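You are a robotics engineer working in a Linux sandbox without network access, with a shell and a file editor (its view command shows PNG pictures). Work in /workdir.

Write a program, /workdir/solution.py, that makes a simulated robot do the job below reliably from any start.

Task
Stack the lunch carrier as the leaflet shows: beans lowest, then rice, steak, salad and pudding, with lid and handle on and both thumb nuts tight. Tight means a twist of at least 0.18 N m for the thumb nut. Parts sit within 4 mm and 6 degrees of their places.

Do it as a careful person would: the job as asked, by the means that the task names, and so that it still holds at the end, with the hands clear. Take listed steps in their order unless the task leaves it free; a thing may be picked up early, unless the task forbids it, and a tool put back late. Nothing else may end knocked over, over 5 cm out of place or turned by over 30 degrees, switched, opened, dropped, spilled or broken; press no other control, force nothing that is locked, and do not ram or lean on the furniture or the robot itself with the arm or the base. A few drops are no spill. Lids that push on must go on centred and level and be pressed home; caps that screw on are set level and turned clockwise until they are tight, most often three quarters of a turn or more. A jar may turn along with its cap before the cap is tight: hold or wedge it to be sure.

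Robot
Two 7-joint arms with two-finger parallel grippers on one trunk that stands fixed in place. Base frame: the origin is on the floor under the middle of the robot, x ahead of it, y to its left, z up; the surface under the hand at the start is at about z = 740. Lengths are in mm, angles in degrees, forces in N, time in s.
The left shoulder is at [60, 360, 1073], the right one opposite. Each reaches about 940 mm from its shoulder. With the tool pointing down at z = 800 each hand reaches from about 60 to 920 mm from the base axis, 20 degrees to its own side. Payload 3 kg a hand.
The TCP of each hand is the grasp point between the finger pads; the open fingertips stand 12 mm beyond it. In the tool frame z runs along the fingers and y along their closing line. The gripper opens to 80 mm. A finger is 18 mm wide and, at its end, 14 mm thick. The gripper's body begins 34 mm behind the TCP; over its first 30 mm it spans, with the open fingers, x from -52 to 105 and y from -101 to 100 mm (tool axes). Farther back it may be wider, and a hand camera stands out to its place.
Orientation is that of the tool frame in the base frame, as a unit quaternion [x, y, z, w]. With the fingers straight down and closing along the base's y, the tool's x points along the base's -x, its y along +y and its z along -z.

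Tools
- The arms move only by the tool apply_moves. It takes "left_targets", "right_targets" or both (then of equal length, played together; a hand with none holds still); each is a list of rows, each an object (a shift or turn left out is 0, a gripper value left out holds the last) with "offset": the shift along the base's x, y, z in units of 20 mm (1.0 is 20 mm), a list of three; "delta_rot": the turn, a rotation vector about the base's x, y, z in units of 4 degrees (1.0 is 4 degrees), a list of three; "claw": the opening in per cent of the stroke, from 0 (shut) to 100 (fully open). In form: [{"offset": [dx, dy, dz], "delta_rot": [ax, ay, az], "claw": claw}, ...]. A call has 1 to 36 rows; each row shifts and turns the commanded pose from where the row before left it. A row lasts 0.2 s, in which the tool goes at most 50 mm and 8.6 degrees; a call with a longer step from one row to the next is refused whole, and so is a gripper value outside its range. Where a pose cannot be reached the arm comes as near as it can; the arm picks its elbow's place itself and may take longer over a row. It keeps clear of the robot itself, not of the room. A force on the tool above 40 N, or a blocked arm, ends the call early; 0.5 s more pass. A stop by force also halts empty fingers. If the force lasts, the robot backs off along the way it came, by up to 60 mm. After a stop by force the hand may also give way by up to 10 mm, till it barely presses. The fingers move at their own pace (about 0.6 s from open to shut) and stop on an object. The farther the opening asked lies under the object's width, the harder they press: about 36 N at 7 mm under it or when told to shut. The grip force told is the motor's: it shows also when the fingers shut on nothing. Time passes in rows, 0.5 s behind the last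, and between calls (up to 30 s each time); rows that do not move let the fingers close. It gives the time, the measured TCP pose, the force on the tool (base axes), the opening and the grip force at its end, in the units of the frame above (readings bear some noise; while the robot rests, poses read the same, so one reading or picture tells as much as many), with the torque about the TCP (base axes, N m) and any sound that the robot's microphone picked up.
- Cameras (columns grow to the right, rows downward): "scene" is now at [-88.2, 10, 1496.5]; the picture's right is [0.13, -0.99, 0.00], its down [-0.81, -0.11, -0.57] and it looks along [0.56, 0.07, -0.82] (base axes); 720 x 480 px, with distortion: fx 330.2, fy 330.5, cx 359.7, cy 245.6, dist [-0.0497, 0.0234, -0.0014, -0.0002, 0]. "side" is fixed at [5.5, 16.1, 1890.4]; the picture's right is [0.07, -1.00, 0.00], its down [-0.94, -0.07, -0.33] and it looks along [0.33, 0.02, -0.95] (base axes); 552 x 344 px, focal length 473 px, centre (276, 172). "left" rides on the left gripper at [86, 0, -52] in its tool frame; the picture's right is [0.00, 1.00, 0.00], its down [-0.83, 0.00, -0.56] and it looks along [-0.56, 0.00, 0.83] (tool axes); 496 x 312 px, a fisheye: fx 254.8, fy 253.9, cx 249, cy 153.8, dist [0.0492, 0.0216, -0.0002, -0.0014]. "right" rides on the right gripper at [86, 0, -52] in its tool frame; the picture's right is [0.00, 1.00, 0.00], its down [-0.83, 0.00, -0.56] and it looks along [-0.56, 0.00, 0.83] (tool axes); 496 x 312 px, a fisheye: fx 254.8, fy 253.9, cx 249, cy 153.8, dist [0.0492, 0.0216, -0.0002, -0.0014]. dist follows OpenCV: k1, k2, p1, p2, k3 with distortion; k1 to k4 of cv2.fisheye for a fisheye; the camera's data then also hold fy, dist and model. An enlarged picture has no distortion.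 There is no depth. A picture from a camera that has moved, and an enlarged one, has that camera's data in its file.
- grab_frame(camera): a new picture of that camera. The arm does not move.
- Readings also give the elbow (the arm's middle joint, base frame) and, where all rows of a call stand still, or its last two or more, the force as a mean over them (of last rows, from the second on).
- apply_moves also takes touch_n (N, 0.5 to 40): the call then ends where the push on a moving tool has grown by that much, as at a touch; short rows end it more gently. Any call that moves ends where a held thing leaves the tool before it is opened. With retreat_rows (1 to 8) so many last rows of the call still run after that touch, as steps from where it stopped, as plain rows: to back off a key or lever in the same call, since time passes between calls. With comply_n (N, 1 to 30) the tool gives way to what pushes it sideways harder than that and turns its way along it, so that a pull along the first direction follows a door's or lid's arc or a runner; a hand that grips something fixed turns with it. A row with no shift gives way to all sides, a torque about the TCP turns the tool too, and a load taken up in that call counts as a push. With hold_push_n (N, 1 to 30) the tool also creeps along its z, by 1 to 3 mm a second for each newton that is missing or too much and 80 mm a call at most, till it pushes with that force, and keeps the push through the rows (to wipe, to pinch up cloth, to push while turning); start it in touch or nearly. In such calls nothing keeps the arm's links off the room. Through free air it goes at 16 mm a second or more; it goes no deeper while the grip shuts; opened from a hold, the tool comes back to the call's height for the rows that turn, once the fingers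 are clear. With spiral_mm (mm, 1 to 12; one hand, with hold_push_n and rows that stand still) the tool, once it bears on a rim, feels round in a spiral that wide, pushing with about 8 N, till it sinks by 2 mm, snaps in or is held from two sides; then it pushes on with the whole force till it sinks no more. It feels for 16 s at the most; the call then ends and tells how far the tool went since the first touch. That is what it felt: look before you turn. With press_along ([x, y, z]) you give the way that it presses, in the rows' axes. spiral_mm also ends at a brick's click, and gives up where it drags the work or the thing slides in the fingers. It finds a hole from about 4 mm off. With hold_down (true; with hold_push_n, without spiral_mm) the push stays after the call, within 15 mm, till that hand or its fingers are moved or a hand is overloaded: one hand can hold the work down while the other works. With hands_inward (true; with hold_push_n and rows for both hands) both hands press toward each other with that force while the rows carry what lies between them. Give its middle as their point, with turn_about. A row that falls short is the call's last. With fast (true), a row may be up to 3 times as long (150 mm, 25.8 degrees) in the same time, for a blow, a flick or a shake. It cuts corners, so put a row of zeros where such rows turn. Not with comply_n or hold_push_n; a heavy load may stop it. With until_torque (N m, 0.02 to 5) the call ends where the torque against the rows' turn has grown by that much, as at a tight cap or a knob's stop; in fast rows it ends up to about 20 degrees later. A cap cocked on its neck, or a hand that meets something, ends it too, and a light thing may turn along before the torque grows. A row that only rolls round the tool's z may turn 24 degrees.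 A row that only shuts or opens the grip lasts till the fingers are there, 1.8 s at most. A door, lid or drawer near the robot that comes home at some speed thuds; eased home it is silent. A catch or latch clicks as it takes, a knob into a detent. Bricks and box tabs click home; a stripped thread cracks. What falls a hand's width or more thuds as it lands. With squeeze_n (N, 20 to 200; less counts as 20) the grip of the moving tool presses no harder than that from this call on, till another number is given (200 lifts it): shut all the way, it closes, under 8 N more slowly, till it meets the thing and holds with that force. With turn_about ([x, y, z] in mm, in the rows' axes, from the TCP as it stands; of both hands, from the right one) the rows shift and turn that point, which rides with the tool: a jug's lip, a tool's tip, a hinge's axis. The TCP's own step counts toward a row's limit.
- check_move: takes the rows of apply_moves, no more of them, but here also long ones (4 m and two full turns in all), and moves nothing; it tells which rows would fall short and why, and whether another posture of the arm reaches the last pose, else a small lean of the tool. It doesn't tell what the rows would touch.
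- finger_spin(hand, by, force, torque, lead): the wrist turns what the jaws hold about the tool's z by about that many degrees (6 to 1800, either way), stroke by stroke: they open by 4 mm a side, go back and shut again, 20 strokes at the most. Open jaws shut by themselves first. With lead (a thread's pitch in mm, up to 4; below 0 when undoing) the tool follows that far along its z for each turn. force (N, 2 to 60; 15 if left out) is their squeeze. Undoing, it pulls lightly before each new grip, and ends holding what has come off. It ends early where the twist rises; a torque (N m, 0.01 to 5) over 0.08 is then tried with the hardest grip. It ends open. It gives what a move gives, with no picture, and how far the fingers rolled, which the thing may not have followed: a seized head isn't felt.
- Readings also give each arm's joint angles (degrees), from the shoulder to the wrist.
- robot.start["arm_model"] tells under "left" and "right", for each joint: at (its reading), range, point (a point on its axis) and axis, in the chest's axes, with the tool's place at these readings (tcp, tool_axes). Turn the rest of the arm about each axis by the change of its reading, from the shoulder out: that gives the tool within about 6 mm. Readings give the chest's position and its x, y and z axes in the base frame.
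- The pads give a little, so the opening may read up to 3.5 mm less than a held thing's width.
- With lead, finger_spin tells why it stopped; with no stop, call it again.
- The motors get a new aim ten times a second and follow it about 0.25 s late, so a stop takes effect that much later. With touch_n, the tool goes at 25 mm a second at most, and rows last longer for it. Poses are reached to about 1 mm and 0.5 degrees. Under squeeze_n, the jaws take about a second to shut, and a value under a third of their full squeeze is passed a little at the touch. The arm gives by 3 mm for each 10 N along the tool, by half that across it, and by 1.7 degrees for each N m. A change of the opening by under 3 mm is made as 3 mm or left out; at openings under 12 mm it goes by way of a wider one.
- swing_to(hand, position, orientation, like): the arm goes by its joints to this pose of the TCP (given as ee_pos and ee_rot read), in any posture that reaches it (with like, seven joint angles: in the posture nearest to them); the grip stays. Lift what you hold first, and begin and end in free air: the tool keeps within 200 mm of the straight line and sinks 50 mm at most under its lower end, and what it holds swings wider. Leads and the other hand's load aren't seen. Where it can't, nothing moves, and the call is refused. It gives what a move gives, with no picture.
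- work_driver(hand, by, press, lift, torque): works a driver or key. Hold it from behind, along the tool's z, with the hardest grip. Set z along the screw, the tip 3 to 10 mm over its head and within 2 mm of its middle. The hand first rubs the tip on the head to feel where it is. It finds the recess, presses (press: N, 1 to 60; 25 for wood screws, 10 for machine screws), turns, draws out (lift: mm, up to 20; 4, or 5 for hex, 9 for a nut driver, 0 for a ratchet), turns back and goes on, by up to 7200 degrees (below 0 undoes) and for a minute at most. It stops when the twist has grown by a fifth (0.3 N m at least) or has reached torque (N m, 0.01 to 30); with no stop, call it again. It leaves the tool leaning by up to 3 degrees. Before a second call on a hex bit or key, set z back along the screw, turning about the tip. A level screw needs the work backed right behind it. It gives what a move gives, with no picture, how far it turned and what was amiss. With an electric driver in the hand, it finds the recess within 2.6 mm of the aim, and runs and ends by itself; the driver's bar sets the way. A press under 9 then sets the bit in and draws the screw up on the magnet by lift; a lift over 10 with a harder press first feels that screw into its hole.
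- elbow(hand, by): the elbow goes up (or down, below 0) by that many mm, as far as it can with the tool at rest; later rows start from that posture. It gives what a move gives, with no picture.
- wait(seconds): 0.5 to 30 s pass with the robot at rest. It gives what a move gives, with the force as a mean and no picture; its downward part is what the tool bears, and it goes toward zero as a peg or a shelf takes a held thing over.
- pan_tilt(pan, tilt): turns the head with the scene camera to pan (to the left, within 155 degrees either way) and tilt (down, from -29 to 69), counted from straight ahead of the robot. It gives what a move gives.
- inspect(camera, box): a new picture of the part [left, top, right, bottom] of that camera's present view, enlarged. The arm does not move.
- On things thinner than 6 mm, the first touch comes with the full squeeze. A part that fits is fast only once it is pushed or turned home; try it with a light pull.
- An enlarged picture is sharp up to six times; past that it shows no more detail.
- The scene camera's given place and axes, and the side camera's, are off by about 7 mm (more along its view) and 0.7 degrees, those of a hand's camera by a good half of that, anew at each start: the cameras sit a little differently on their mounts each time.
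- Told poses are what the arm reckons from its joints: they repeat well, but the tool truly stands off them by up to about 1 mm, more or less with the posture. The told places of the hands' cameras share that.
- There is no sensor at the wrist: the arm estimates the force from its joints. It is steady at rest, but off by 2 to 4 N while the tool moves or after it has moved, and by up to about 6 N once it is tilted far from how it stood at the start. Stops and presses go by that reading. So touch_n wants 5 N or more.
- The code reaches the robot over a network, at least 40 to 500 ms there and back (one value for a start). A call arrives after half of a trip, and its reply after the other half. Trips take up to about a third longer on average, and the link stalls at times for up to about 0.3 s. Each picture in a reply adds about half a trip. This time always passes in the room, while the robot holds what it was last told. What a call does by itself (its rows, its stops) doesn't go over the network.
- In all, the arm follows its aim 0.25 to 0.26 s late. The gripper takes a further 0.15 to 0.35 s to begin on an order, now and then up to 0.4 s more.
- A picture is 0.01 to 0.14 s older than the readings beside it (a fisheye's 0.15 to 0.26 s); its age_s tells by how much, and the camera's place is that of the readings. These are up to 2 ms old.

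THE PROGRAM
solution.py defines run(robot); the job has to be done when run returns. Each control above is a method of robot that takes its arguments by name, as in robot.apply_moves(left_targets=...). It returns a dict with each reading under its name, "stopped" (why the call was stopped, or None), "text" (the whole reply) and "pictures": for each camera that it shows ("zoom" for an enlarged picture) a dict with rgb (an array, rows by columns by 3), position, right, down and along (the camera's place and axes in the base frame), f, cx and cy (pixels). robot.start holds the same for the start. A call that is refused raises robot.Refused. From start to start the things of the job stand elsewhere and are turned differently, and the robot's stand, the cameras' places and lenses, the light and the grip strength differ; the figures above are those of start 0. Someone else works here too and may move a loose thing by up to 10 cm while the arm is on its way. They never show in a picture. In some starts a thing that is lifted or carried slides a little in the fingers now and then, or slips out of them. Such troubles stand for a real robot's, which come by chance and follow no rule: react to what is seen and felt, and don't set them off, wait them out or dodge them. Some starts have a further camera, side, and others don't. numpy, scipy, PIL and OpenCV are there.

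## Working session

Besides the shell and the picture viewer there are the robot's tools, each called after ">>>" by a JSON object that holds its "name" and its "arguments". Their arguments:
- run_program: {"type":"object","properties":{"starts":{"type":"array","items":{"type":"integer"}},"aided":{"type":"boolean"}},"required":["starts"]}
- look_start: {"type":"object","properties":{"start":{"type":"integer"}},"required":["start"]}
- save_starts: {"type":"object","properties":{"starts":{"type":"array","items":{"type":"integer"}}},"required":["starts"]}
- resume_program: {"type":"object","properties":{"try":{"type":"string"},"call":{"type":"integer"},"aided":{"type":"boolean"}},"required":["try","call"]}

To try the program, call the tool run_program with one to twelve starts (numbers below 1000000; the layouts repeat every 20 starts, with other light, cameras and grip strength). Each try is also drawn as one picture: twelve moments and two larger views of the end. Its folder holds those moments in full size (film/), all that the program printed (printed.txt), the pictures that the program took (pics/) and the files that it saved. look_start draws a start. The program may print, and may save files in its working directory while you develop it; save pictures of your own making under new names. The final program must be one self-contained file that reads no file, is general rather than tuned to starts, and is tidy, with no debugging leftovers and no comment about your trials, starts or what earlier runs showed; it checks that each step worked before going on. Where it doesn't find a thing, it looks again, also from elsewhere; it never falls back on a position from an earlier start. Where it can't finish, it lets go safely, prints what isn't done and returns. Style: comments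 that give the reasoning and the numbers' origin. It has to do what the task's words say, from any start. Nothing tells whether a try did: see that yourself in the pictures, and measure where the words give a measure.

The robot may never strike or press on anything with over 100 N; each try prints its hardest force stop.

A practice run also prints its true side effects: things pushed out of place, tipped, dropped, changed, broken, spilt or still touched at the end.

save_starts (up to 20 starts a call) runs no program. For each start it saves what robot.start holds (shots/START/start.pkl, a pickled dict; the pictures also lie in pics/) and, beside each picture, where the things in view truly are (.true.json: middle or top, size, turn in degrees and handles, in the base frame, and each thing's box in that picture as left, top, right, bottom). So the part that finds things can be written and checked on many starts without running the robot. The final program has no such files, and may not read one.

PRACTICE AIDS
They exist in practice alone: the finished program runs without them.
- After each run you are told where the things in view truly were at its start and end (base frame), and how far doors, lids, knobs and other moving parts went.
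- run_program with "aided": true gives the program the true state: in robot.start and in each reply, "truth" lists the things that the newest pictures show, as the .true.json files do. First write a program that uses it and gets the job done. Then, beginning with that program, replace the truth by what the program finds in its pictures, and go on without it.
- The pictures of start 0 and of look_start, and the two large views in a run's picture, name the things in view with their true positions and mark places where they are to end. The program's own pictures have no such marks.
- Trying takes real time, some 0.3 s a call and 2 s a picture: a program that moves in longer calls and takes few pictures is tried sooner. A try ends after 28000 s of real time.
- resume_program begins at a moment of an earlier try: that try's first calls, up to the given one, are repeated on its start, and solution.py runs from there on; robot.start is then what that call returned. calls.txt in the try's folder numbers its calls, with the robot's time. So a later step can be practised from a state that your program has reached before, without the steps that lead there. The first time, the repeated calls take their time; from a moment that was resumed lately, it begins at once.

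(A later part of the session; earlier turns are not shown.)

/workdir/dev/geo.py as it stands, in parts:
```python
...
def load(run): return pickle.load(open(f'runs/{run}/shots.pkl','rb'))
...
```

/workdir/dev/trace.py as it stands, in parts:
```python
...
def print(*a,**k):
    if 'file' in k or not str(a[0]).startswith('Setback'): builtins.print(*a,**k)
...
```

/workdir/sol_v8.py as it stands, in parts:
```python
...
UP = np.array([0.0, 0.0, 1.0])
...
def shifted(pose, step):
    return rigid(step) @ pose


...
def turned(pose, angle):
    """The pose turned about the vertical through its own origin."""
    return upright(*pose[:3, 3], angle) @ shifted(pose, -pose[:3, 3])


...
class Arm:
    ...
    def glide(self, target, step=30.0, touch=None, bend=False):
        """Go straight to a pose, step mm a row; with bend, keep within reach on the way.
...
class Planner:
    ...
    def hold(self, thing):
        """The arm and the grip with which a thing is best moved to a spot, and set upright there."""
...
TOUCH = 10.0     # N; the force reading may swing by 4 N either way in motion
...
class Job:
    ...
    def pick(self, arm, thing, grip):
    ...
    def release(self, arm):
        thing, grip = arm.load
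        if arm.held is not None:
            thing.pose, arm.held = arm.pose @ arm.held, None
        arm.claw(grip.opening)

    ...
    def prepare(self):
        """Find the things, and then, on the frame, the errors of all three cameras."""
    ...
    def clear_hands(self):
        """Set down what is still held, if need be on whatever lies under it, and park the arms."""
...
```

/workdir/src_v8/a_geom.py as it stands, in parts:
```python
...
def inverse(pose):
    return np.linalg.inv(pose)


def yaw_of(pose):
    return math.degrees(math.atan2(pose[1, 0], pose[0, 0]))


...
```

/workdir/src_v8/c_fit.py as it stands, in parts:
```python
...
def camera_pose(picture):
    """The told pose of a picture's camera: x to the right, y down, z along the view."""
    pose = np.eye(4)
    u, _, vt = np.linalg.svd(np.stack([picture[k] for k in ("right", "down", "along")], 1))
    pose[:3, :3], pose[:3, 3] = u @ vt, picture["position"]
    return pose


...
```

>>> {"name": "run_program", "arguments": {"starts": [57,58,59,60,61,62,63,64,65,66,67,68]}}

```text
start 57: the program ran to its end; ended at 1391 s after 948 calls; force stops 0; side effects: none; picture: runs/032_start57/film.png
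truly, at the start (base frame, mm): carrier frame middle [444.0, 96.0, 862.0], turned -87.0 degrees; bean pan middle [565.0, 519.0, 761.0], turned 118.0 degrees; rice pan middle [641.0, 83.0, 761.0], turned -22.0 degrees; steak pan middle [385.0, 290.0, 761.0], turned -63.0 degrees; salad pan middle [356.0, 497.0, 761.0], turned -102.0 degrees; pudding pan middle [519.0, 312.0, 761.0], turned -75.0 degrees; carrier lid middle [706.0, -254.0, 752.0], turned 12.0 degrees; carrying handle middle [437.0, -92.0, 762.0], turned -74.0 degrees; thumb nut middle [280.0, 65.0, 747.0], turned 49.0 degrees; thumb nut middle [438.0, -210.0, 747.0], turned -18.0 degrees; carrier leaflet middle [783.0, 423.0, 873.0], turned -90.0 degrees
truly, at the end (base frame, mm): carrier frame middle [445.0, 96.0, 862.0], turned -87.0 degrees; bean pan middle [445.0, 94.0, 768.0], turned 93.0 degrees; rice pan middle [444.0, 95.0, 806.0], turned -87.0 degrees; steak pan middle [445.0, 96.0, 844.0], turned -87.0 degrees; salad pan middle [445.0, 95.0, 882.0], turned -87.0 degrees; pudding pan middle [445.0, 96.0, 920.0], turned -87.0 degrees; carrier lid middle [446.0, 96.0, 947.0], turned 93.0 degrees; carrying handle middle [445.0, 96.0, 980.0], turned -87.0 degrees; thumb nut middle [449.0, 26.0, 972.0], turned -10.0 degrees; thumb nut middle [442.0, 165.0, 971.0], turned 139.0 degrees
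Setback: the steak pan slipped out of the fingers
Setback: a rod's tip can't be made out
Setback: the steak pan is not where it was
Done.

start 58: the program ran to its end; ended at 1452 s after 890 calls; force stops 0; side effects: none; picture: runs/032_start58/film.png
truly, at the start (base frame, mm): carrier frame middle [447.0, -31.0, 862.0], turned 46.0 degrees; bean pan middle [630.0, 480.0, 761.0], turned 170.0 degrees; rice pan middle [746.0, -6.0, 761.0], turned -63.0 degrees; steak pan middle [488.0, 209.0, 761.0], turned -71.0 degrees; salad pan middle [424.0, 513.0, 761.0], turned -147.0 degrees; pudding pan middle [628.0, 232.0, 761.0], turned -63.0 degrees; carrier lid middle [653.0, -315.0, 752.0], turned -46.0 degrees; carrying handle middle [673.0, -143.0, 762.0], turned 180.0 degrees; thumb nut middle [513.0, -321.0, 747.0], turned 143.0 degrees; thumb nut middle [416.0, -313.0, 747.0], turned -158.0 degrees; carrier leaflet middle [838.0, 371.0, 873.0], turned -91.0 degrees
truly, at the end (base frame, mm): carrier frame middle [446.0, -31.0, 862.0], turned 41.0 degrees; bean pan middle [447.0, -30.0, 768.0], turned 41.0 degrees; rice pan middle [446.0, -30.0, 806.0], turned -139.0 degrees; steak pan middle [447.0, -31.0, 844.0], turned -139.0 degrees; salad pan middle [446.0, -31.0, 882.0], turned -139.0 degrees; pudding pan middle [447.0, -31.0, 920.0], turned -139.0 degrees; carrier lid middle [446.0, -32.0, 947.0], turned 41.0 degrees; carrying handle middle [446.0, -32.0, 980.0], turned -140.0 degrees; thumb nut middle [499.0, 15.0, 972.0], turned -149.0 degrees; thumb nut middle [393.0, -77.0, 971.0], turned -26.0 degrees
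Setback: the first thumb nut is not where it was
Done.

start 59: the program ran to its end; ended at 1544 s after 885 calls; force stops 0; side effects: none; picture: runs/032_start59/film.png
truly, at the start (base frame, mm): carrier frame middle [487.0, 124.0, 862.0], turned -90.0 degrees; bean pan middle [612.0, 551.0, 761.0], turned -92.0 degrees; rice pan middle [738.0, 90.0, 761.0], turned 115.0 degrees; steak pan middle [379.0, 314.0, 761.0], turned 105.0 degrees; salad pan middle [425.0, 579.0, 761.0], turned -84.0 degrees; pudding pan middle [587.0, 344.0, 761.0], turned -72.0 degrees; carrier lid middle [486.0, -210.0, 752.0], turned -78.0 degrees; carrying handle middle [340.0, 30.0, 762.0], turned -70.0 degrees; thumb nut middle [468.0, -11.0, 747.0], turned -6.0 degrees; thumb nut middle [349.0, -231.0, 747.0], turned -98.0 degrees; carrier leaflet middle [808.0, 538.0, 873.0], turned -84.0 degrees
truly, at the end (base frame, mm): carrier frame middle [486.0, 125.0, 862.0], turned -91.0 degrees; bean pan middle [486.0, 125.0, 768.0], turned -91.0 degrees; rice pan middle [486.0, 125.0, 806.0], turned 89.0 degrees; steak pan middle [486.0, 125.0, 844.0], turned 90.0 degrees; salad pan middle [486.0, 125.0, 882.0], turned 89.0 degrees; pudding pan middle [485.0, 125.0, 920.0], turned -91.0 degrees; carrier lid middle [485.0, 125.0, 947.0], turned -91.0 degrees; carrying handle middle [485.0, 126.0, 980.0], turned -91.0 degrees; thumb nut middle [485.0, 55.0, 972.0], turned 21.0 degrees; thumb nut middle [487.0, 195.0, 971.0], turned 81.0 degrees
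Setback: the salad pan slipped out of the fingers
Done.

start 60: the program ran to its end; ended at 1279 s after 847 calls; force stops 0; side effects: none; picture: runs/032_start60/film.png
truly, at the start (base frame, mm): carrier frame middle [333.0, -20.0, 862.0], turned 167.0 degrees; bean pan middle [538.0, 467.0, 761.0], turned -79.0 degrees; rice pan middle [569.0, -10.0, 761.0], turned -19.0 degrees; steak pan middle [335.0, 202.0, 761.0], turned -61.0 degrees; salad pan middle [376.0, 444.0, 761.0], turned -52.0 degrees; pudding pan middle [549.0, 235.0, 761.0], turned -45.0 degrees; carrier lid middle [627.0, -229.0, 752.0], turned 118.0 degrees; carrying handle middle [378.0, -421.0, 762.0], turned -16.0 degrees; thumb nut middle [432.0, -205.0, 747.0], turned 55.0 degrees; thumb nut middle [344.0, -229.0, 747.0], turned -172.0 degrees; carrier leaflet middle [780.0, 422.0, 873.0], turned -88.0 degrees
truly, at the end (base frame, mm): carrier frame middle [335.0, -21.0, 862.0], turned 164.0 degrees; bean pan middle [336.0, -22.0, 768.0], turned 164.0 degrees; rice pan middle [334.0, -21.0, 806.0], turned -16.0 degrees; steak pan middle [335.0, -21.0, 844.0], turned -16.0 degrees; salad pan middle [335.0, -22.0, 882.0], turned 164.0 degrees; pudding pan middle [334.0, -22.0, 920.0], turned -16.0 degrees; carrier lid middle [334.0, -22.0, 947.0], turned 164.0 degrees; carrying handle middle [334.0, -22.0, 980.0], turned -16.0 degrees; thumb nut middle [267.0, -2.0, 971.0], turned -137.0 degrees; thumb nut middle [402.0, -41.0, 972.0], turned -39.0 degrees
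Done.

start 61: the program ran to its end; ended at 1270 s after 921 calls; force stops 0; side effects: none; picture: runs/032_start61/film.png
truly, at the start (base frame, mm): carrier frame middle [505.0, -50.0, 862.0], turned -90.0 degrees; bean pan middle [636.0, 275.0, 761.0], turned 155.0 degrees; rice pan middle [584.0, -284.0, 761.0], turned 172.0 degrees; steak pan middle [329.0, 89.0, 761.0], turned 67.0 degrees; salad pan middle [395.0, 303.0, 761.0], turned -66.0 degrees; pudding pan middle [708.0, -91.0, 761.0], turned 15.0 degrees; carrier lid middle [366.0, -322.0, 752.0], turned -100.0 degrees; carrying handle middle [563.0, -435.0, 762.0], turned -168.0 degrees; thumb nut middle [368.0, -89.0, 747.0], turned 165.0 degrees; thumb nut middle [397.0, -479.0, 747.0], turned -83.0 degrees
truly, at the end (base frame, mm): carrier frame middle [512.0, -48.0, 862.0], turned -104.0 degrees; bean pan middle [512.0, -47.0, 768.0], turned 76.0 degrees; rice pan middle [512.0, -49.0, 806.0], turned 76.0 degrees; steak pan middle [511.0, -48.0, 844.0], turned 76.0 degrees; salad pan middle [512.0, -47.0, 882.0], turned -104.0 degrees; pudding pan middle [512.0, -49.0, 920.0], turned 76.0 degrees; carrier lid middle [512.0, -49.0, 947.0], turned -104.0 degrees; carrying handle middle [512.0, -49.0, 980.0], turned -104.0 degrees; thumb nut middle [529.0, 20.0, 972.0], turned -150.0 degrees; thumb nut middle [494.0, -116.0, 971.0], turned 85.0 degrees
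Setback: the steak pan is not where it was
Done.

start 62: the program ran to its end; ended at 1267 s after 893 calls; force stops 0; side effects: none; picture: runs/032_start62/film.png
truly, at the start (base frame, mm): carrier frame middle [455.0, 100.0, 862.0], turned -90.0 degrees; bean pan middle [553.0, 509.0, 761.0], turned -52.0 degrees; rice pan middle [619.0, -112.0, 761.0], turned -118.0 degrees; steak pan middle [306.0, 127.0, 761.0], turned -80.0 degrees; salad pan middle [356.0, 392.0, 761.0], turned 98.0 degrees; pudding pan middle [530.0, 290.0, 761.0], turned -60.0 degrees; carrier lid middle [635.0, -338.0, 752.0], turned -172.0 degrees; carrying handle middle [360.0, -154.0, 762.0], turned 13.0 degrees; thumb nut middle [342.0, -261.0, 747.0], turned 92.0 degrees; thumb nut middle [316.0, -377.0, 747.0], turned 79.0 degrees; carrier leaflet middle [769.0, 489.0, 873.0], turned -91.0 degrees
truly, at the end (base frame, mm): carrier frame middle [453.0, 100.0, 862.0], turned -91.0 degrees; bean pan middle [453.0, 100.0, 768.0], turned -91.0 degrees; rice pan middle [454.0, 101.0, 806.0], turned -91.0 degrees; steak pan middle [454.0, 101.0, 844.0], turned -91.0 degrees; salad pan middle [453.0, 100.0, 882.0], turned 89.0 degrees; pudding pan middle [454.0, 100.0, 920.0], turned -91.0 degrees; carrier lid middle [454.0, 100.0, 947.0], turned -91.0 degrees; carrying handle middle [454.0, 100.0, 980.0], turned 89.0 degrees; thumb nut middle [454.0, 170.0, 972.0], turned 158.0 degrees; thumb nut middle [452.0, 30.0, 971.0], turned -20.0 degrees
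Setback: the steak pan is not where it was
Done.

start 63: the program ran to its end; ended at 1196 s after 870 calls; force stops 0; side effects: none; picture: runs/032_start63/film.png
truly, at the start (base frame, mm): carrier frame middle [637.0, 13.0, 862.0], turned 113.0 degrees; bean pan middle [518.0, 463.0, 761.0], turned -96.0 degrees; rice pan middle [555.0, -188.0, 761.0], turned 158.0 degrees; steak pan middle [302.0, -63.0, 761.0], turned 90.0 degrees; salad pan middle [318.0, 333.0, 761.0], turned -75.0 degrees; pudding pan middle [512.0, 229.0, 761.0], turned -56.0 degrees; carrier lid middle [630.0, -420.0, 752.0], turned -126.0 degrees; carrying handle middle [459.0, 23.0, 762.0], turned -66.0 degrees; thumb nut middle [410.0, -284.0, 747.0], turned -100.0 degrees; thumb nut middle [339.0, -336.0, 747.0], turned -96.0 degrees; carrier leaflet middle [755.0, 451.0, 873.0], turned -94.0 degrees
truly, at the end (base frame, mm): carrier frame middle [642.0, 16.0, 862.0], turned 85.0 degrees; bean pan middle [644.0, 16.0, 768.0], turned -95.0 degrees; rice pan middle [642.0, 16.0, 806.0], turned -95.0 degrees; steak pan middle [643.0, 16.0, 844.0], turned 85.0 degrees; salad pan middle [643.0, 16.0, 882.0], turned -95.0 degrees; pudding pan middle [643.0, 16.0, 920.0], turned -94.0 degrees; carrier lid middle [643.0, 16.0, 947.0], turned -94.0 degrees; carrying handle middle [643.0, 16.0, 980.0], turned -94.0 degrees; thumb nut middle [648.0, 86.0, 972.0], turned -74.0 degrees; thumb nut middle [637.0, -54.0, 971.0], turned 86.0 degrees
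Done.

start 64: the program ran to its end; ended at 1316 s after 1026 calls; force stops 0; side effects: none; picture: runs/032_start64/film.png
truly, at the start (base frame, mm): carrier frame middle [473.0, 84.0, 862.0], turned -97.0 degrees; bean pan middle [546.0, 574.0, 761.0], turned -135.0 degrees; rice pan middle [546.0, -151.0, 761.0], turned -172.0 degrees; steak pan middle [369.0, 287.0, 761.0], turned -59.0 degrees; salad pan middle [326.0, 523.0, 761.0], turned 108.0 degrees; pudding pan middle [557.0, 300.0, 761.0], turned -2.0 degrees; carrier lid middle [438.0, -326.0, 752.0], turned 34.0 degrees; carrying handle middle [330.0, -9.0, 762.0], turned -102.0 degrees; thumb nut middle [414.0, -105.0, 747.0], turned 147.0 degrees; thumb nut middle [400.0, -169.0, 747.0], turned -150.0 degrees; carrier leaflet middle [776.0, 451.0, 873.0], turned -90.0 degrees
truly, at the end (base frame, mm): carrier frame middle [469.0, 85.0, 862.0], turned -101.0 degrees; bean pan middle [469.0, 85.0, 768.0], turned 79.0 degrees; rice pan middle [469.0, 85.0, 806.0], turned -102.0 degrees; steak pan middle [469.0, 85.0, 844.0], turned -101.0 degrees; salad pan middle [470.0, 86.0, 882.0], turned 79.0 degrees; pudding pan middle [470.0, 86.0, 920.0], turned -101.0 degrees; carrier lid middle [470.0, 86.0, 947.0], turned 78.0 degrees; carrying handle middle [470.0, 84.0, 980.0], turned -101.0 degrees; thumb nut middle [483.0, 154.0, 972.0], turned -100.0 degrees; thumb nut middle [456.0, 16.0, 971.0], turned -1.0 degrees
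Setback: the lid slipped out of the fingers
Setback: the first thumb nut has shifted in the fingers
Done.

start 65: the program ran to its end; ended at 1607 s after 962 calls; force stops 0; side effects: none; picture: runs/032_start65/film.png
truly, at the start (base frame, mm): carrier frame middle [323.0, 114.0, 862.0], turned -135.0 degrees; bean pan middle [571.0, 481.0, 761.0], turned -6.0 degrees; rice pan middle [510.0, 55.0, 761.0], turned -79.0 degrees; steak pan middle [364.0, 360.0, 761.0], turned 55.0 degrees; salad pan middle [350.0, 613.0, 761.0], turned -33.0 degrees; pudding pan middle [598.0, 252.0, 761.0], turned 90.0 degrees; carrier lid middle [458.0, -387.0, 752.0], turned 7.0 degrees; carrying handle middle [374.0, -162.0, 762.0], turned -170.0 degrees; thumb nut middle [271.0, -222.0, 747.0], turned -120.0 degrees; thumb nut middle [301.0, -42.0, 747.0], turned -106.0 degrees; carrier leaflet middle [774.0, 493.0, 873.0], turned -89.0 degrees
truly, at the end (base frame, mm): carrier frame middle [345.0, 98.0, 862.0], turned 52.0 degrees; bean pan middle [345.0, 98.0, 768.0], turned -128.0 degrees; rice pan middle [345.0, 98.0, 806.0], turned 51.0 degrees; steak pan middle [346.0, 97.0, 844.0], turned 51.0 degrees; salad pan middle [345.0, 98.0, 882.0], turned -128.0 degrees; pudding pan middle [345.0, 99.0, 920.0], turned -128.0 degrees; carrier lid middle [345.0, 99.0, 946.0], turned 51.0 degrees; carrying handle middle [345.0, 99.0, 980.0], turned -129.0 degrees; thumb nut middle [389.0, 153.0, 971.0], turned -15.0 degrees; thumb nut middle [302.0, 43.0, 972.0], turned -150.0 degrees
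Setback: the bean pan is not where it was
Done.

start 66: the program ran to its end; ended at 1148 s after 859 calls; force stops 0; side effects: none; picture: runs/032_start66/film.png
truly, at the start (base frame, mm): carrier frame middle [501.0, 20.0, 862.0], turned -85.0 degrees; bean pan middle [632.0, 467.0, 761.0], turned 111.0 degrees; rice pan middle [735.0, -31.0, 761.0], turned -128.0 degrees; steak pan middle [380.0, 258.0, 761.0], turned 162.0 degrees; salad pan middle [446.0, 448.0, 761.0], turned 91.0 degrees; pudding pan middle [564.0, 229.0, 761.0], turned -78.0 degrees; carrier lid middle [605.0, -247.0, 752.0], turned 68.0 degrees; carrying handle middle [335.0, 44.0, 762.0], turned -36.0 degrees; thumb nut middle [472.0, -291.0, 747.0], turned 118.0 degrees; thumb nut middle [343.0, -186.0, 747.0], turned 145.0 degrees; carrier leaflet middle [842.0, 337.0, 873.0], turned -89.0 degrees
truly, at the end (base frame, mm): carrier frame middle [501.0, 18.0, 862.0], turned -90.0 degrees; bean pan middle [500.0, 18.0, 768.0], turned 90.0 degrees; rice pan middle [500.0, 18.0, 806.0], turned -89.0 degrees; steak pan middle [500.0, 18.0, 844.0], turned 90.0 degrees; salad pan middle [501.0, 17.0, 882.0], turned 91.0 degrees; pudding pan middle [501.0, 17.0, 920.0], turned -89.0 degrees; carrier lid middle [502.0, 17.0, 947.0], turned 90.0 degrees; carrying handle middle [502.0, 17.0, 980.0], turned -90.0 degrees; thumb nut middle [501.0, -52.0, 971.0], turned -82.0 degrees; thumb nut middle [500.0, 88.0, 972.0], turned 175.0 degrees
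Done.

start 67: the program ran to its end; ended at 1378 s after 923 calls; force stops 0; side effects: none; picture: runs/032_start67/film.png
truly, at the start (base frame, mm): carrier frame middle [592.0, 45.0, 862.0], turned -171.0 degrees; bean pan middle [596.0, 530.0, 761.0], turned -13.0 degrees; rice pan middle [604.0, -183.0, 761.0], turned 75.0 degrees; steak pan middle [387.0, 123.0, 761.0], turned 125.0 degrees; salad pan middle [389.0, 433.0, 761.0], turned -91.0 degrees; pudding pan middle [589.0, 281.0, 761.0], turned -48.0 degrees; carrier lid middle [701.0, -417.0, 752.0], turned -52.0 degrees; carrying handle middle [437.0, -96.0, 762.0], turned 97.0 degrees; thumb nut middle [343.0, -381.0, 747.0], turned -131.0 degrees; thumb nut middle [485.0, -311.0, 747.0], turned 9.0 degrees; carrier leaflet middle [806.0, 399.0, 873.0], turned -88.0 degrees
truly, at the end (base frame, mm): carrier frame middle [595.0, 47.0, 862.0], turned -177.0 degrees; bean pan middle [596.0, 47.0, 768.0], turned 3.0 degrees; rice pan middle [595.0, 48.0, 806.0], turned 3.0 degrees; steak pan middle [596.0, 48.0, 844.0], turned -177.0 degrees; salad pan middle [595.0, 47.0, 882.0], turned -177.0 degrees; pudding pan middle [595.0, 48.0, 920.0], turned 3.0 degrees; carrier lid middle [595.0, 48.0, 947.0], turned 3.0 degrees; carrying handle middle [596.0, 48.0, 980.0], turned 3.0 degrees; thumb nut middle [665.0, 50.0, 971.0], turned -121.0 degrees; thumb nut middle [525.0, 44.0, 972.0], turned 42.0 degrees
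Done.

start 68: the program ran to its end; ended at 1166 s after 855 calls; force stops 0; side effects: none; picture: runs/032_start68/film.png
truly, at the start (base frame, mm): carrier frame middle [455.0, 50.0, 862.0], turned -90.0 degrees; bean pan middle [569.0, 513.0, 761.0], turned -66.0 degrees; rice pan middle [634.0, -111.0, 761.0], turned 148.0 degrees; steak pan middle [290.0, 273.0, 761.0], turned 16.0 degrees; salad pan middle [396.0, 491.0, 761.0], turned -99.0 degrees; pudding pan middle [479.0, 245.0, 761.0], turned -75.0 degrees; carrier lid middle [413.0, -404.0, 752.0], turned -178.0 degrees; carrying handle middle [486.0, -159.0, 762.0], turned -90.0 degrees; thumb nut middle [386.0, -81.0, 747.0], turned 15.0 degrees; thumb nut middle [278.0, -272.0, 747.0], turned 53.0 degrees; carrier leaflet middle [791.0, 406.0, 873.0], turned -89.0 degrees
truly, at the end (base frame, mm): carrier frame middle [453.0, 50.0, 862.0], turned -89.0 degrees; bean pan middle [452.0, 50.0, 768.0], turned -89.0 degrees; rice pan middle [453.0, 49.0, 806.0], turned 91.0 degrees; steak pan middle [453.0, 50.0, 844.0], turned -88.0 degrees; salad pan middle [452.0, 51.0, 882.0], turned -89.0 degrees; pudding pan middle [453.0, 51.0, 920.0], turned -89.0 degrees; carrier lid middle [452.0, 51.0, 947.0], turned -89.0 degrees; carrying handle middle [452.0, 50.0, 980.0], turned -89.0 degrees; thumb nut middle [454.0, -20.0, 972.0], turned 24.0 degrees; thumb nut middle [452.0, 120.0, 971.0], turned -95.0 degrees
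Done.
```

View /workdir/runs/032_start63/film.png

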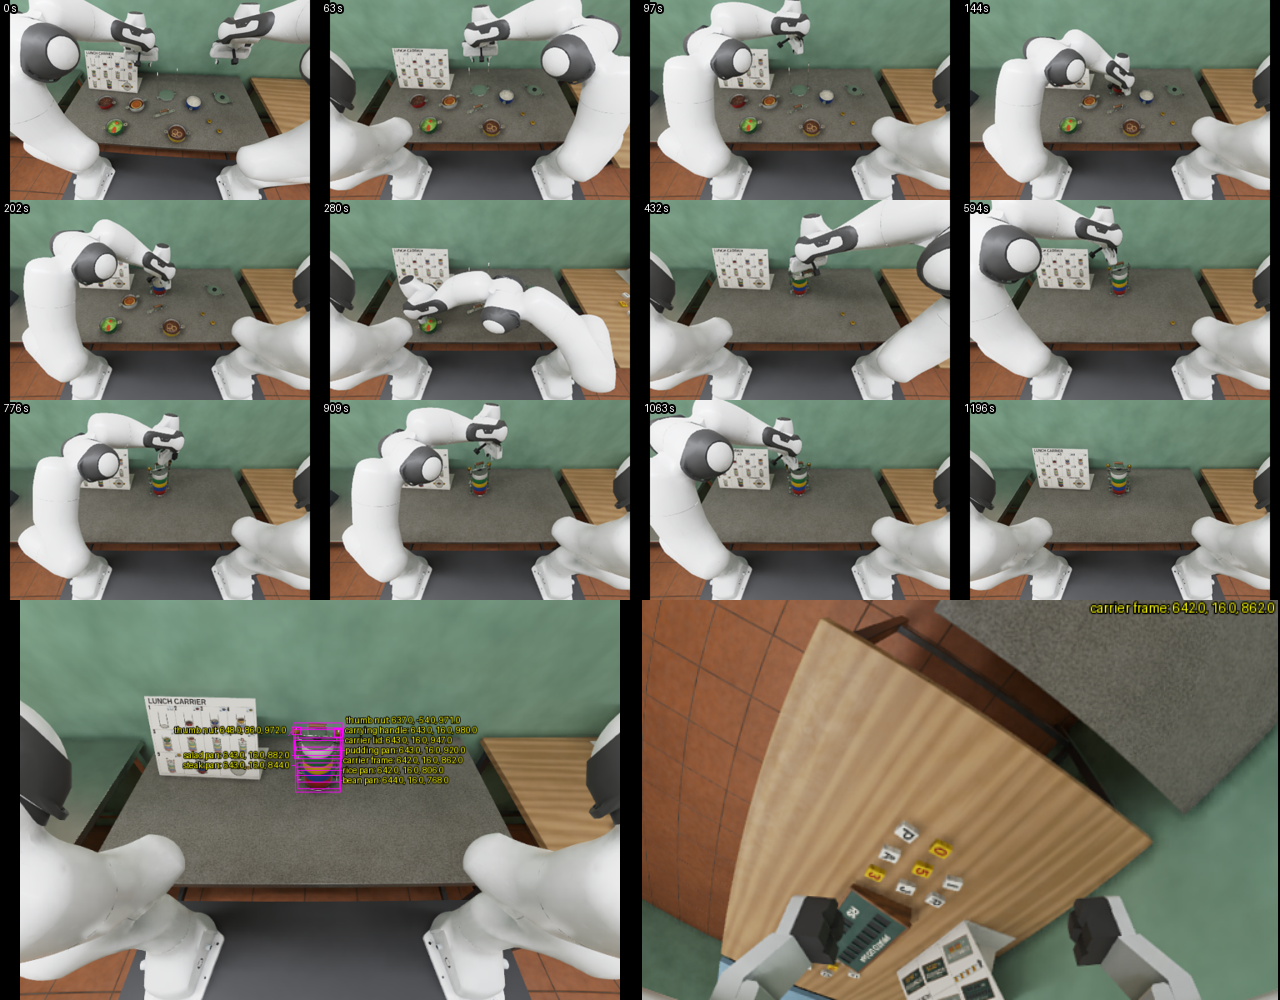

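View /workdir/runs/032_start65/film.png

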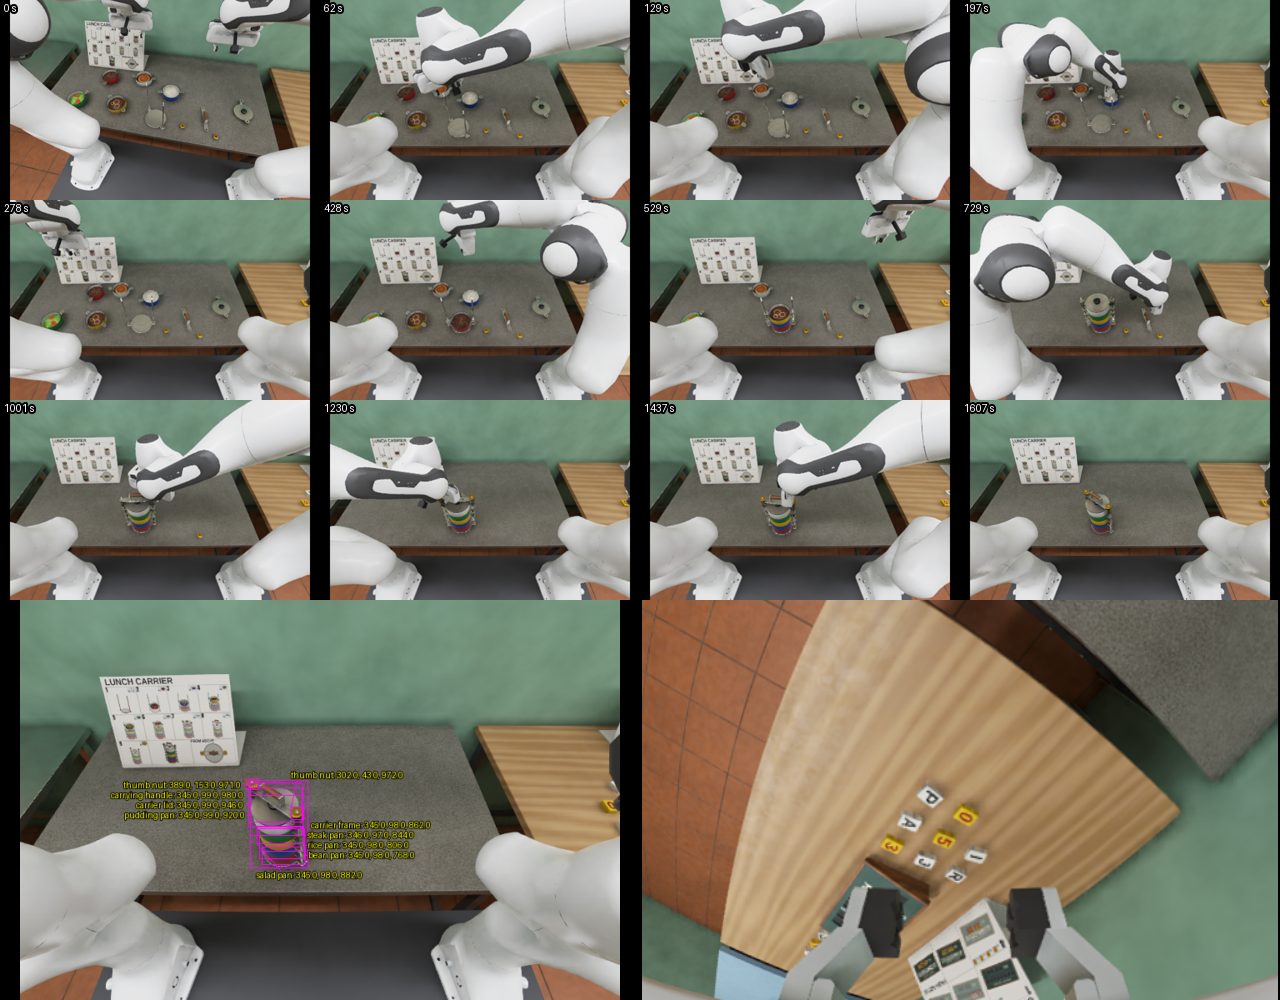

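```bash
cd /workdir; ls runs/032_start63; sed -n 1,12p runs/032_start63/calls.txt; tail -5 runs/032_start63/calls.txt; cat src/f_plan.py
```

```text
calls.txt
film
film.png
pics
printed.txt
solution.py
1 1.2 s apply_moves
2 2.8 s swing_to
3 4.2 s swing_to
4 5.7 s swing_to
5 6.9 s swing_to
6 8.1 s pan_tilt
7 8.2 s inspect
8 8.5 s inspect
9 8.8 s inspect
10 9.1 s inspect
11 9.3 s inspect
12 9.6 s inspect
866 1188.2 s apply_moves
867 1189.8 s swing_to
868 1192.2 s swing_to
869 1193.8 s swing_to
870 1195.5 s swing_to


# --------------------------------------------------------------------------------------------
# Choosing hands, grips and ways
# --------------------------------------------------------------------------------------------

# goal is the part's pose in the frame's own frame.
Plan = collections.namedtuple("Plan", "strain arm grip goal")
NO_PLAN = Plan(np.inf, None, None, None)


class Planner:
    def __init__(self, scene):
        self.scene = scene

    def picking(self, arm, thing, grip, obstacles):
        """The strain of taking a thing by a grip, with the way down to it. A new try differs if it can."""
        tool = thing.pose @ grip.pose
        own = gap(placed(tool, HAND_BALLS[:, :3]), [(thing.shape, thing.pose)]) - HAND_BALLS[:, 3]
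        lowest = min(hand_height(tool) - 2, fingertips_height(tool, grip.opening))
        if lean_of(tool) > 42 or lowest < self.scene.table + 1 or own.min() < 0:
            return np.inf
        near = tool @ rigid((0, 0, -45))
        way = [tool] + [arm.within_reach(shifted(near, z * UP)) for z in (0, 55, 125)]
        tried = sum(0.15 + 0.5 * (g is grip) for a, g in thing.tries if a is arm)
        return arm.strain(np.array(way), obstacles, grip.opening).max() + lean_of(tool) / 20 + tried

    def goals(self, part, grip, rods):
        """The poses that the part may take on the frame."""
        if not isinstance(part.shape, Nut):
            return [upright(0, 0, part.seat, yaw) for yaw in (0, 180)]
        # The jaws close across the rods' line, clear of the handle's posts.
        return [upright(x, 0, part.seat, yaw - yaw_of(grip.pose)) for x in rods for yaw in (0, 180)]

    def threading(self, arm, part, grip, goal, frames, obstacles):
        """The strain of threading a part, for each of many poses of the frame."""
        way = [raised(goal, z) @ grip.pose for z in np.linspace(part.seat, TIP + 20, 4)]
        if isinstance(part.shape, Nut):
            way += [pointing_down(*goal[:2, 3], way[0][2, 3], yaw_of(way[0]) + a) for a in (-60, 60)]
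        return np.max([arm.strain(frames @ tool, obstacles) for tool in way], 0)

    def plan(self, part):
        """The easiest way to bring a part straight onto the frame; its arm is None if there is none."""
        scene, best, obstacles = self.scene, NO_PLAN, self.scene.at_turn_of(part)
        for arm, grip in itertools.product(scene.arms, part.shape.grips) if scene.stands(part.pose) else []:
            pick = self.picking(arm, part, grip, obstacles) + 0.05 * (arm is not scene.working)
            for goal in self.goals(part, grip, scene.free_rods) if pick < best.strain else []:
                first, last = (arm.posture(pose @ grip.pose)[0][6] for pose in (part.pose, scene.stack.pose @ goal))
                strain = pick + abs(last - first) / 2000 + self.threading(
                    arm, part, grip, goal, scene.stack.pose[None], scene.tall_things())[0]
                if strain < best.strain:
                    best = Plan(strain, arm, grip, goal)
        return best

    def threading_at_best(self, arms, part, rods, frames, obstacles):
        """The least strain with which one of the arms threads a part, for many poses of the frame."""
        grips = part.shape.grips[:3] if isinstance(part.shape, Nut) else part.shape.grips
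        return np.min([self.threading(arm, part, grip, goal, frames, obstacles)
                       for arm in arms for grip in grips for goal in self.goals(part, grip, rods)], 0)

    def prospect(self, thing, places):
        """The strain still to come, if the thing is put at each of these places."""
        scene, tall = self.scene, self.scene.tall_things(thing)
        if thing is scene.stack:
            pan, lid, handle, nut = scene.loose[0], *scene.loose[-4:-1]
            jobs = [(pan, []), (lid, []), (handle, []), (nut, [ROD]), (nut, [-ROD])]
            # Its own rods may be in the forearm's way.
            tall.append((thing.shape, places))
            return np.max([self.threading_at_best(scene.arms, *job, places, tall) for job in jobs], 0)
        places = np.array([upright(*p[:2, 3], scene.table, yaw_of(p)) for p in places])
        grips = [grip for grip in thing.shape.grips if lean_of(grip.pose) < 1][:4]
        then = scene.at_turn_of(thing)
        return np.min([arm.strain(places @ grip.pose, then) + onward for arm in scene.arms for onward in
                       self.threading_at_best([arm], thing, scene.free_rods, scene.stack.pose[None], tall)
                       for grip in grips], 0)

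    def misplaced(self):
        """The first thing that has to be moved while the frame is still empty and light, if any."""
        scene = self.scene
        if len(scene.stack.tries) < 3 and self.prospect(scene.stack, scene.stack.pose[None])[0] > 1.2:
            return scene.stack
        return next((part for part in scene.loose
                     if part.known and len(part.tries) < 4 and self.plan(part) is NO_PLAN), None)

    # ---- Moving a thing on the table ----

    def stance(self, shape, held, opening):
        """The tool pose that sets a held part on the table as upright as the hand's bulk allows.

        The part's middle is then over the origin, and the fingers lean toward x.
        """
        up, back = held[:3, 2], -UP
        full = math.degrees(math.acos(np.clip(dot(up, back), -1, 1)))
        # A part that is quite upside down is turned over with the camera going up.
        axis = unit(np.cross(back, up if full < 150 else (1, 0, 0)))
        for lean in np.arange(min(full, 100), -2, -2):
            tool = pointing_down(0, 0, 0, 0) @ rigid(turn=-lean * axis)
            tool = turned(tool, -math.degrees(math.atan2(tool[1, 2], tool[0, 2])))
            hull = apply(tool @ held, shape.hull)
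            lowest = min(hull[:, 2].min(), fingertips_height(tool, opening))
            tool = shifted(tool, (*-shape.middle(tool @ held)[:2], self.scene.table - lowest))
            if hand_height(tool) > self.scene.table + 3.5:
                break
        return tool

    def spot(self, arm, thing, held, opening):
        """Where to set a held thing down: (cost, tool pose). Near, roomy and easy to go on from."""
        scene, stance = self.scene, self.stance(thing.shape, held, opening)
        others = scene.obstacles(thing)
        # A part that is let go at a tilt falls flat, and needs room for that.
        room = 6 + min(tilt_of(stance @ held), 60)
        spots = (grid(25, 600, 700, 0).reshape(-1, 3) + (600, 0, scene.table + 5))
        spots = spots[(scene.inland(spots) > 0) & (gap(spots, others) > thing.shape.core + room)]
        spots = spots[np.argsort(np.linalg.norm(spots - thing.pose[:3, 3], axis=1))][:240]
        headings = np.degrees(np.arctan2(*(spots - arm.shoulder)[:, 1::-1].T))
        tools = np.array([upright(x, y, 0, heading + a) @ stance for (x, y, _), heading in zip(spots, headings)
                          for a in range(0, 360, 30)]).reshape(-1, 4, 4)
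        cost = (tightness(gap(placed(tools @ held, thing.shape.hull), others).min(1) - room, 50)
                + np.linalg.norm((tools @ held - thing.pose)[:, :2, 3], axis=1) / 400)
        for more in (lambda t: arm.strain(t, others, opening), lambda t: 2 * self.prospect(thing, t @ held)):
            tools, cost = tools[np.isfinite(cost)], cost[np.isfinite(cost)]
            if not len(tools):
                return np.inf, None
            cost = cost + more(tools)
        return cost.min(), tools[cost.argmin()]

    def hold(self, thing):
        """The arm and the grip with which a thing is best moved to a spot, and set upright there."""
        options = []
        for arm, grip in itertools.product(self.scene.arms, thing.shape.holds):
            strain = self.picking(arm, thing, grip, self.scene.obstacles(thing))
            if strain < np.inf:
                held = inverse(grip.pose)
                tilt = tilt_of(self.stance(thing.shape, held, grip.opening) @ held)
                options.append((strain + (tilt / 22) ** 2, arm, grip))
        best = np.inf, None, None
        for arm in self.scene.arms:
            for cost, _, grip in sorted((o for o in options if o[1] is arm), key=lambda o: o[0])[:3]:
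                if cost < best[0]:
                    cost += self.spot(arm, thing, inverse(grip.pose), grip.opening)[0]
                    best = min(best, (cost, arm, grip), key=lambda o: o[0])
        trace("hold", best[1], part=thing, cost=best[0], grip=best[2])
        if best[1] is None:
            raise Setback(f"neither hand can move the {thing.name}")
        return best[1:]

    # ---- Carrying ----

    def lift(self, thing):
        """How far a thing is lifted to pass over the other loose parts, by 18 mm."""
        tops = [apply(t.pose, t.shape.hull)[:, 2].max() for t in self.scene.loose if t.known and t is not thing]
        return max([self.scene.table + 14, *tops]) - self.scene.table + 18

    def passable(self, arm, thing, way):
        """Whether the arm and the part in its hand get past everything on this way."""
        scene, others = self.scene, self.scene.obstacles(thing)
        hull = placed(way[1:] @ arm.held, thing.shape.hull)
        # A swing keeps to its arc only within 10 mm.
        return (np.isfinite(arm.strain(way[1:], others, berth=15)).all() and gap(hull, others).min() > 6
                and gap(hull, scene.tall_things(thing)).min() > 18 and hull[..., 2].min() > scene.table + 12)

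    def exposure(self, arm, thing, way):
        """From 0 to 1 for each tool pose: how near to other things the held part would fall."""
        shadow = placed(way @ arm.held, thing.shape.hull) * (1, 1, 0) + (self.scene.table + 3) * UP
        near = np.clip(1 - gap(shadow, self.scene.obstacles(thing)).min(1) / 60, 0, 1)
        # What falls may bounce on by 100 mm and more, so the table's edges count too.
        return np.maximum(near, np.clip(0.75 - self.scene.inland((way @ arm.held)[:, :3, 3]) / 130, 0, 1))

    def foot(self, arm, thing, target):
        """Where the held part rises on its way to a high pose, or None if right here.

        A careful carrier keeps it low as long as may be, and lifts it over bare table.
        """
        def length(way):
            return np.linalg.norm(np.diff((way @ arm.held)[:, :2, 3], axis=0), axis=1).sum()

        def risk(low, high):
            return (length(low) * (0.2 + self.exposure(arm, thing, low).mean())
                    + 600 * self.exposure(arm, thing, low[-1:])[0]
                    + 2 * length(high) * (0.5 + self.exposure(arm, thing, high).mean()))

        here = arm.pose
        best = risk(here[None], arm.arc(here, target, 8)), None
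        for distance, angle in itertools.product((110, 145, 185, 230, 280), range(0, 360, 20)):
            foot = raised(shifted(target, upright(0, 0, 0, angle)[:3, 0] * distance), here[2, 3])
            low = arm.arc(here, foot, 10)
            up = np.array([arm.within_reach(raised(foot, z)) for z in np.linspace(foot[2, 3], target[2, 3], 5)])
            cost = risk(low, arm.arc(foot, target, 6))
            if cost < best[0] and self.passable(arm, thing, np.vstack([low, up])):
                best = cost, foot
        return best[1]
```

>>> {"name": "save_starts", "arguments": {"starts": [57,61,63,64,65]}}

```text
shots/57: start.pkl, pics/000_scene.true.json, pics/000_right.true.json, pics/000_left.true.json, pics/000_side.true.json
shots/61: start.pkl, pics/000_scene.true.json, pics/000_right.true.json, pics/000_left.true.json, pics/000_side.true.json
shots/63: start.pkl, pics/000_scene.true.json, pics/000_right.true.json, pics/000_left.true.json, pics/000_side.true.json
shots/64: start.pkl, pics/000_scene.true.json, pics/000_right.true.json, pics/000_left.true.json, pics/000_side.true.json
shots/65: start.pkl, pics/000_scene.true.json, pics/000_right.true.json, pics/000_left.true.json, pics/000_side.true.json
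```

```bash
cd /workdir && grep -rl "side effects" runs --include=*.txt | head; cat runs/032_start63/printed.txt; ls runs/032_start63/film; cat dev/sum.sh; ls runs | sed 's/_start.*//' | sort | uniq -c | tr '\n' ' '
```

```text
Done.
00_0s.png
01_63s.png
02_97s.png
03_144s.png
04_202s.png
05_280s.png
06_432s.png
07_594s.png
08_776s.png
09_909s.png
10_1063s.png
11_1196s.png
#!/bin/sh
# summary of the newest run (or run number $1)
cd /workdir; n=${1:-$(ls runs | sort | tail -1 | cut -c1-3)}
for d in runs/${n}_*; do echo "== $d $(tail -1 $d/printed.txt | cut -c1-80) $(tail -1 $d/trace.txt | cut -d' ' -f1-2)"; grep -E "setback|hold |spot |examined|Error|unknown \['|  ! " $d/trace.txt | grep -v "left the tool" | sed 's/ views 3//; s/ place .*//; s/ stack \[.*LANDED/ ->/' | cut -c1-${W:-170}; done
      1 002       1 003       1 004       1 005       1 006       1 007       1 008       2 009      10 010       1 011       4 012       1 013       2 015       2 016       2 017       1 018       1 019       1 020       1 021       3 022       8 023       4 024       1 025       4 026       8 027      12 028      15 029      12 032 
```

```bash
cd /workdir && export OMP_NUM_THREADS=1; (SRC=src timeout 500 python3 dev/replay.py 032_start63 > /tmp/r63.txt 2>&1 &); SRC=src timeout 500 python3 dev/replay.py 032_start65 > /tmp/r65.txt 2>&1; sleep 10; for k in 63 65; do echo == $k; grep -E "rods|stack|along|setback|hold|spot|MISM|plan|examined" runs/032_start${k}r/trace.txt | sed 's/hole.*ear [0-9.]*//' | cut -c1-130; done
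```

```text
== 63
42 t0/65 plan l bean pan strain 0.05 lean 0 
47 t0/65 stack l frame share 0.92   at [636.62, 12.39, 738.06] yaw 112.8 tilt 0.06
52 t0/65 rods l  at [636.67, 12.72, 738.62] yaw 112.69
80 t0/72 plan l rice pan strain 0.07 lean 0 
85 t0/73 stack l frame share 0.75   at [637.53, 11.86, 738.62] yaw 112.94 tilt 0.18
90 t0/73 rods l  at [636.69, 12.35, 738.42] yaw 112.95
116 t0/75 plan l steak pan strain 0.00 lean 0 
121 t0/76 stack l frame share 0.87   at [636.06, 10.89, 739.12] yaw 112.96 tilt 0.36
126 t0/76 rods l  at [636.68, 12.38, 738.72] yaw 112.75
152 t0/83 plan r salad pan strain 0.75 lean 0 
161 t0/84 stack r frame share 0.81   at [638.47, 11.97, 739.6] yaw 112.7 tilt 0.14
166 t0/84 rods r  at [637.99, 12.16, 739.0] yaw 112.76
194 t0/93 plan r pudding pan strain 0.00 lean 0 
199 t0/93 stack r frame share 0.85   at [638.43, 12.68, 739.45] yaw 112.73 tilt 0.16
204 t0/94 rods r  at [638.09, 12.28, 739.14] yaw 112.75
228 t0/101 plan r lid strain 0.09 lean 0 
233 t0/102 stack r frame share 0.89   at [638.41, 12.95, 739.52] yaw 112.95 tilt 0.2
238 t0/102 rods r  at [637.94, 12.09, 738.99] yaw 112.75
266 t0/106 plan r handle strain 0.00 lean 0 
271 t0/106 stack r frame share 0.81   at [637.37, 11.9, 739.74] yaw 112.81 tilt 0.06
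276 t0/107 rods r  at [637.78, 12.37, 738.46] yaw 112.69
301 t0/111 plan l first thumb nut strain 0.36 lean 0 
310 t0/112 stack l frame share 0.69   at [637.21, 11.37, 739.0] yaw 112.77 tilt 0.24
313 t0/112 rods l  at [636.58, 12.09, 738.7] yaw 112.77
344 t0/115 stack l frame share 0.87   at [636.51, 11.61, 738.52] yaw 112.65 tilt 0.15
414 t0/118 stack l frame share 0.76   at [636.17, 11.39, 738.6] yaw 112.78 tilt 0.13
466 t0/120 plan l second thumb nut strain 0.51 lean 0 
471 t0/121 stack l frame share 0.56   at [636.86, 12.46, 739.17] yaw 112.37 tilt 0.23
474 t0/121 rods l  at [636.96, 12.46, 738.19] yaw 112.37
503 t0/124 stack l frame share 0.81   at [635.8, 11.46, 738.61] yaw 113.2 tilt 0.1
573 t0/127 stack l frame share 0.78   at [636.24, 12.43, 738.65] yaw 112.69 tilt 0.06
MISMATCH at call 626 apply_moves but ['apply_moves', 'apply_moves', 'apply_moves', 'inspect', 'apply_moves', 'inspect', 'apply_mov
== 65
37 t0/127 hold r frame lean 0 width 6 cost 0.25
MISMATCH at call 41 apply_moves but ['apply_moves', 'swing_to', 'swing_to', 'swing_to', 'apply_moves', 'apply_moves', 'inspect']
```

```bash
cd /workdir && export OMP_NUM_THREADS=1; cat > dev/tt.py <<'E'
"""the tool's place at each picture of a try, from a call on"""
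from rv import *
import json
run,first=sys.argv[1],int(sys.argv[2]); R_=f'/workdir/runs/{run}'
L=[l.split() for l in open(f'{R_}/calls.txt')]
PICS=sorted(glob.glob(f'{R_}/pics/*_zoom.png'),key=lambda f:int(os.path.basename(f).split('_')[0]))
p=0; moves=0
for l in L:
    if l[3]=='inspect':
        f=PICS[p]; p+=1
        if int(l[0])>=first:
            d=json.load(open(f[:-3]+'json')); t=camera_pose(d)@inverse(LENS)
            print(l[0],l[1],f'+{moves}',os.path.basename(f)[:-9],t[:3,3].round(1),round(yaw_of(t)),round(d['f']))
        moves=0
    else: moves+=1
E
cd dev; python3 tt.py 032_start63 615
```

```text
619 874.7 +4 670 [662.7 -52.4 979.9] 53 954
621 876.9 +1 672 [662.1 -52.7 979.3] 173 958
626 884.0 +4 677 [662.1 -53.3 979.6] 53 955
628 886.2 +1 679 [662.6 -53.1 979.6] 173 961
636 898.7 +7 687 [ 661.6  -53.5 1029. ] 113 288
651 920.1 +14 703 [ 662.2  -55.  1004. ] 52 1069
653 922.1 +1 705 [661.6 -52.6 979.6] 51 955
655 924.3 +1 707 [662.  -52.4 980.1] 172 961
671 945.6 +15 723 [661.8 -53.7 978.8] 52 954
673 947.8 +1 725 [661.6 -54.1 979.2] 172 961
689 969.4 +15 742 [661.3 -54.3 978.8] 51 955
691 971.6 +1 744 [661.1 -54.3 978.6] 172 961
700 982.7 +8 753 [661.1 -54.3 978.5] 112 229
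702 984.4 +1 755 [661.3 -54.2 978.3] 102 206
706 989.3 +3 759 [661.2 -54.1 978.2] 72 260
710 993.8 +3 763 [661.2 -54.2 978.4] 51 955
712 996.0 +1 765 [662.  -54.  978.2] 172 963
716 1000.0 +3 769 [660.4 -54.  978.3] 162 259
718 1001.9 +1 771 [660.6 -54.  978.3] 152 268
720 1003.7 +1 773 [660.6 -54.1 978.3] 142 259
722 1005.5 +1 775 [660.6 -54.  978.1] 132 233
724 1007.7 +1 777 [660.6 -54.1 978.3] 122 212
726 1009.8 +1 780 [660.6 -53.8 978.1] 112 219
731 1015.8 +4 785 [658.7 -53.6 978.3] 79 242
736 1022.3 +4 790 [ 661.3  -54.4 1027.7] 111 285
742 1029.0 +5 796 [ 625.8   84.2 1029.9] 103 445
757 1051.0 +14 811 [ 626.4   83.3 1004.9] 43 1071
759 1053.0 +1 813 [627.2  85.9 979.9] 43 956
761 1055.2 +1 815 [626.9  86.4 980.4] 163 962
777 1076.5 +15 832 [626.2  84.2 979. ] 43 956
779 1078.8 +1 834 [626.6  84.9 979.4] 163 964
793 1099.4 +13 848 [626.7  84.7 978.4] 53 375
796 1102.1 +2 851 [627.1  84.6 978.4] 43 956
798 1104.4 +1 853 [627.2  84.5 979.4] 163 966
804 1111.5 +5 859 [628.2  83.5 978.7] 135 441
809 1117.4 +4 864 [ 626.9   84.8 1028.8] 103 446
815 1125.3 +5 871 [ 640.6  -57.6 1028.3] 94 278
830 1146.7 +14 886 [ 640.6  -58.6 1003.4] 34 1070
832 1148.7 +1 888 [640.8 -58.  979.3] 34 961
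834 1151.0 +1 890 [641.2 -58.3 979. ] 154 962
838 1155.3 +3 894 [640.  -58.7 978. ] 145 259
840 1157.0 +1 896 [639.6 -58.5 978.1] 134 264
844 1161.9 +3 900 [638.3 -56.8 978. ] 107 218
849 1167.0 +4 905 [ 640.8  -58.6 1027.7] 94 273
851 1170.7 +1 907 [ 636.6  -53.8 1002.9] 26 1070
853 1172.8 +1 909 [637.5 -54.  978. ] 26 957
855 1175.0 +1 911 [638.  -54.1 979.1] 146 962
860 1180.3 +4 916 [636.  -54.  978.1] 134 258
865 1186.6 +4 922 [ 636.5  -54.5 1028.2] 85 278
```

```bash
cd /workdir && cat > /tmp/exp.py <<'E'

def run(robot):
    job = Job(robot); scene = job.scene
    job.prepare()
    arm, grip = job.planner.hold(scene.stack)
    job.pick(arm, scene.stack, grip)
    target = turned(shifted(scene.stack.pose, (-40, -70, 0)), 50)
    tool = target @ inverse(arm.held)
    arm.glide(shifted(tool, 62 * UP), 10)
    arm.glide(shifted(tool, 8 * UP), 15)
    arm.glide(shifted(tool, -UP), 3, TOUCH)
    job.release(arm)
    arm.glide(shifted(arm.pose, 60 * UP), 15, bend=True)
    job.clear_hands()
E
cat sol_v8.py /tmp/exp.py > solution.py; python3 -c "import solution"
```

```text
(no output)
```

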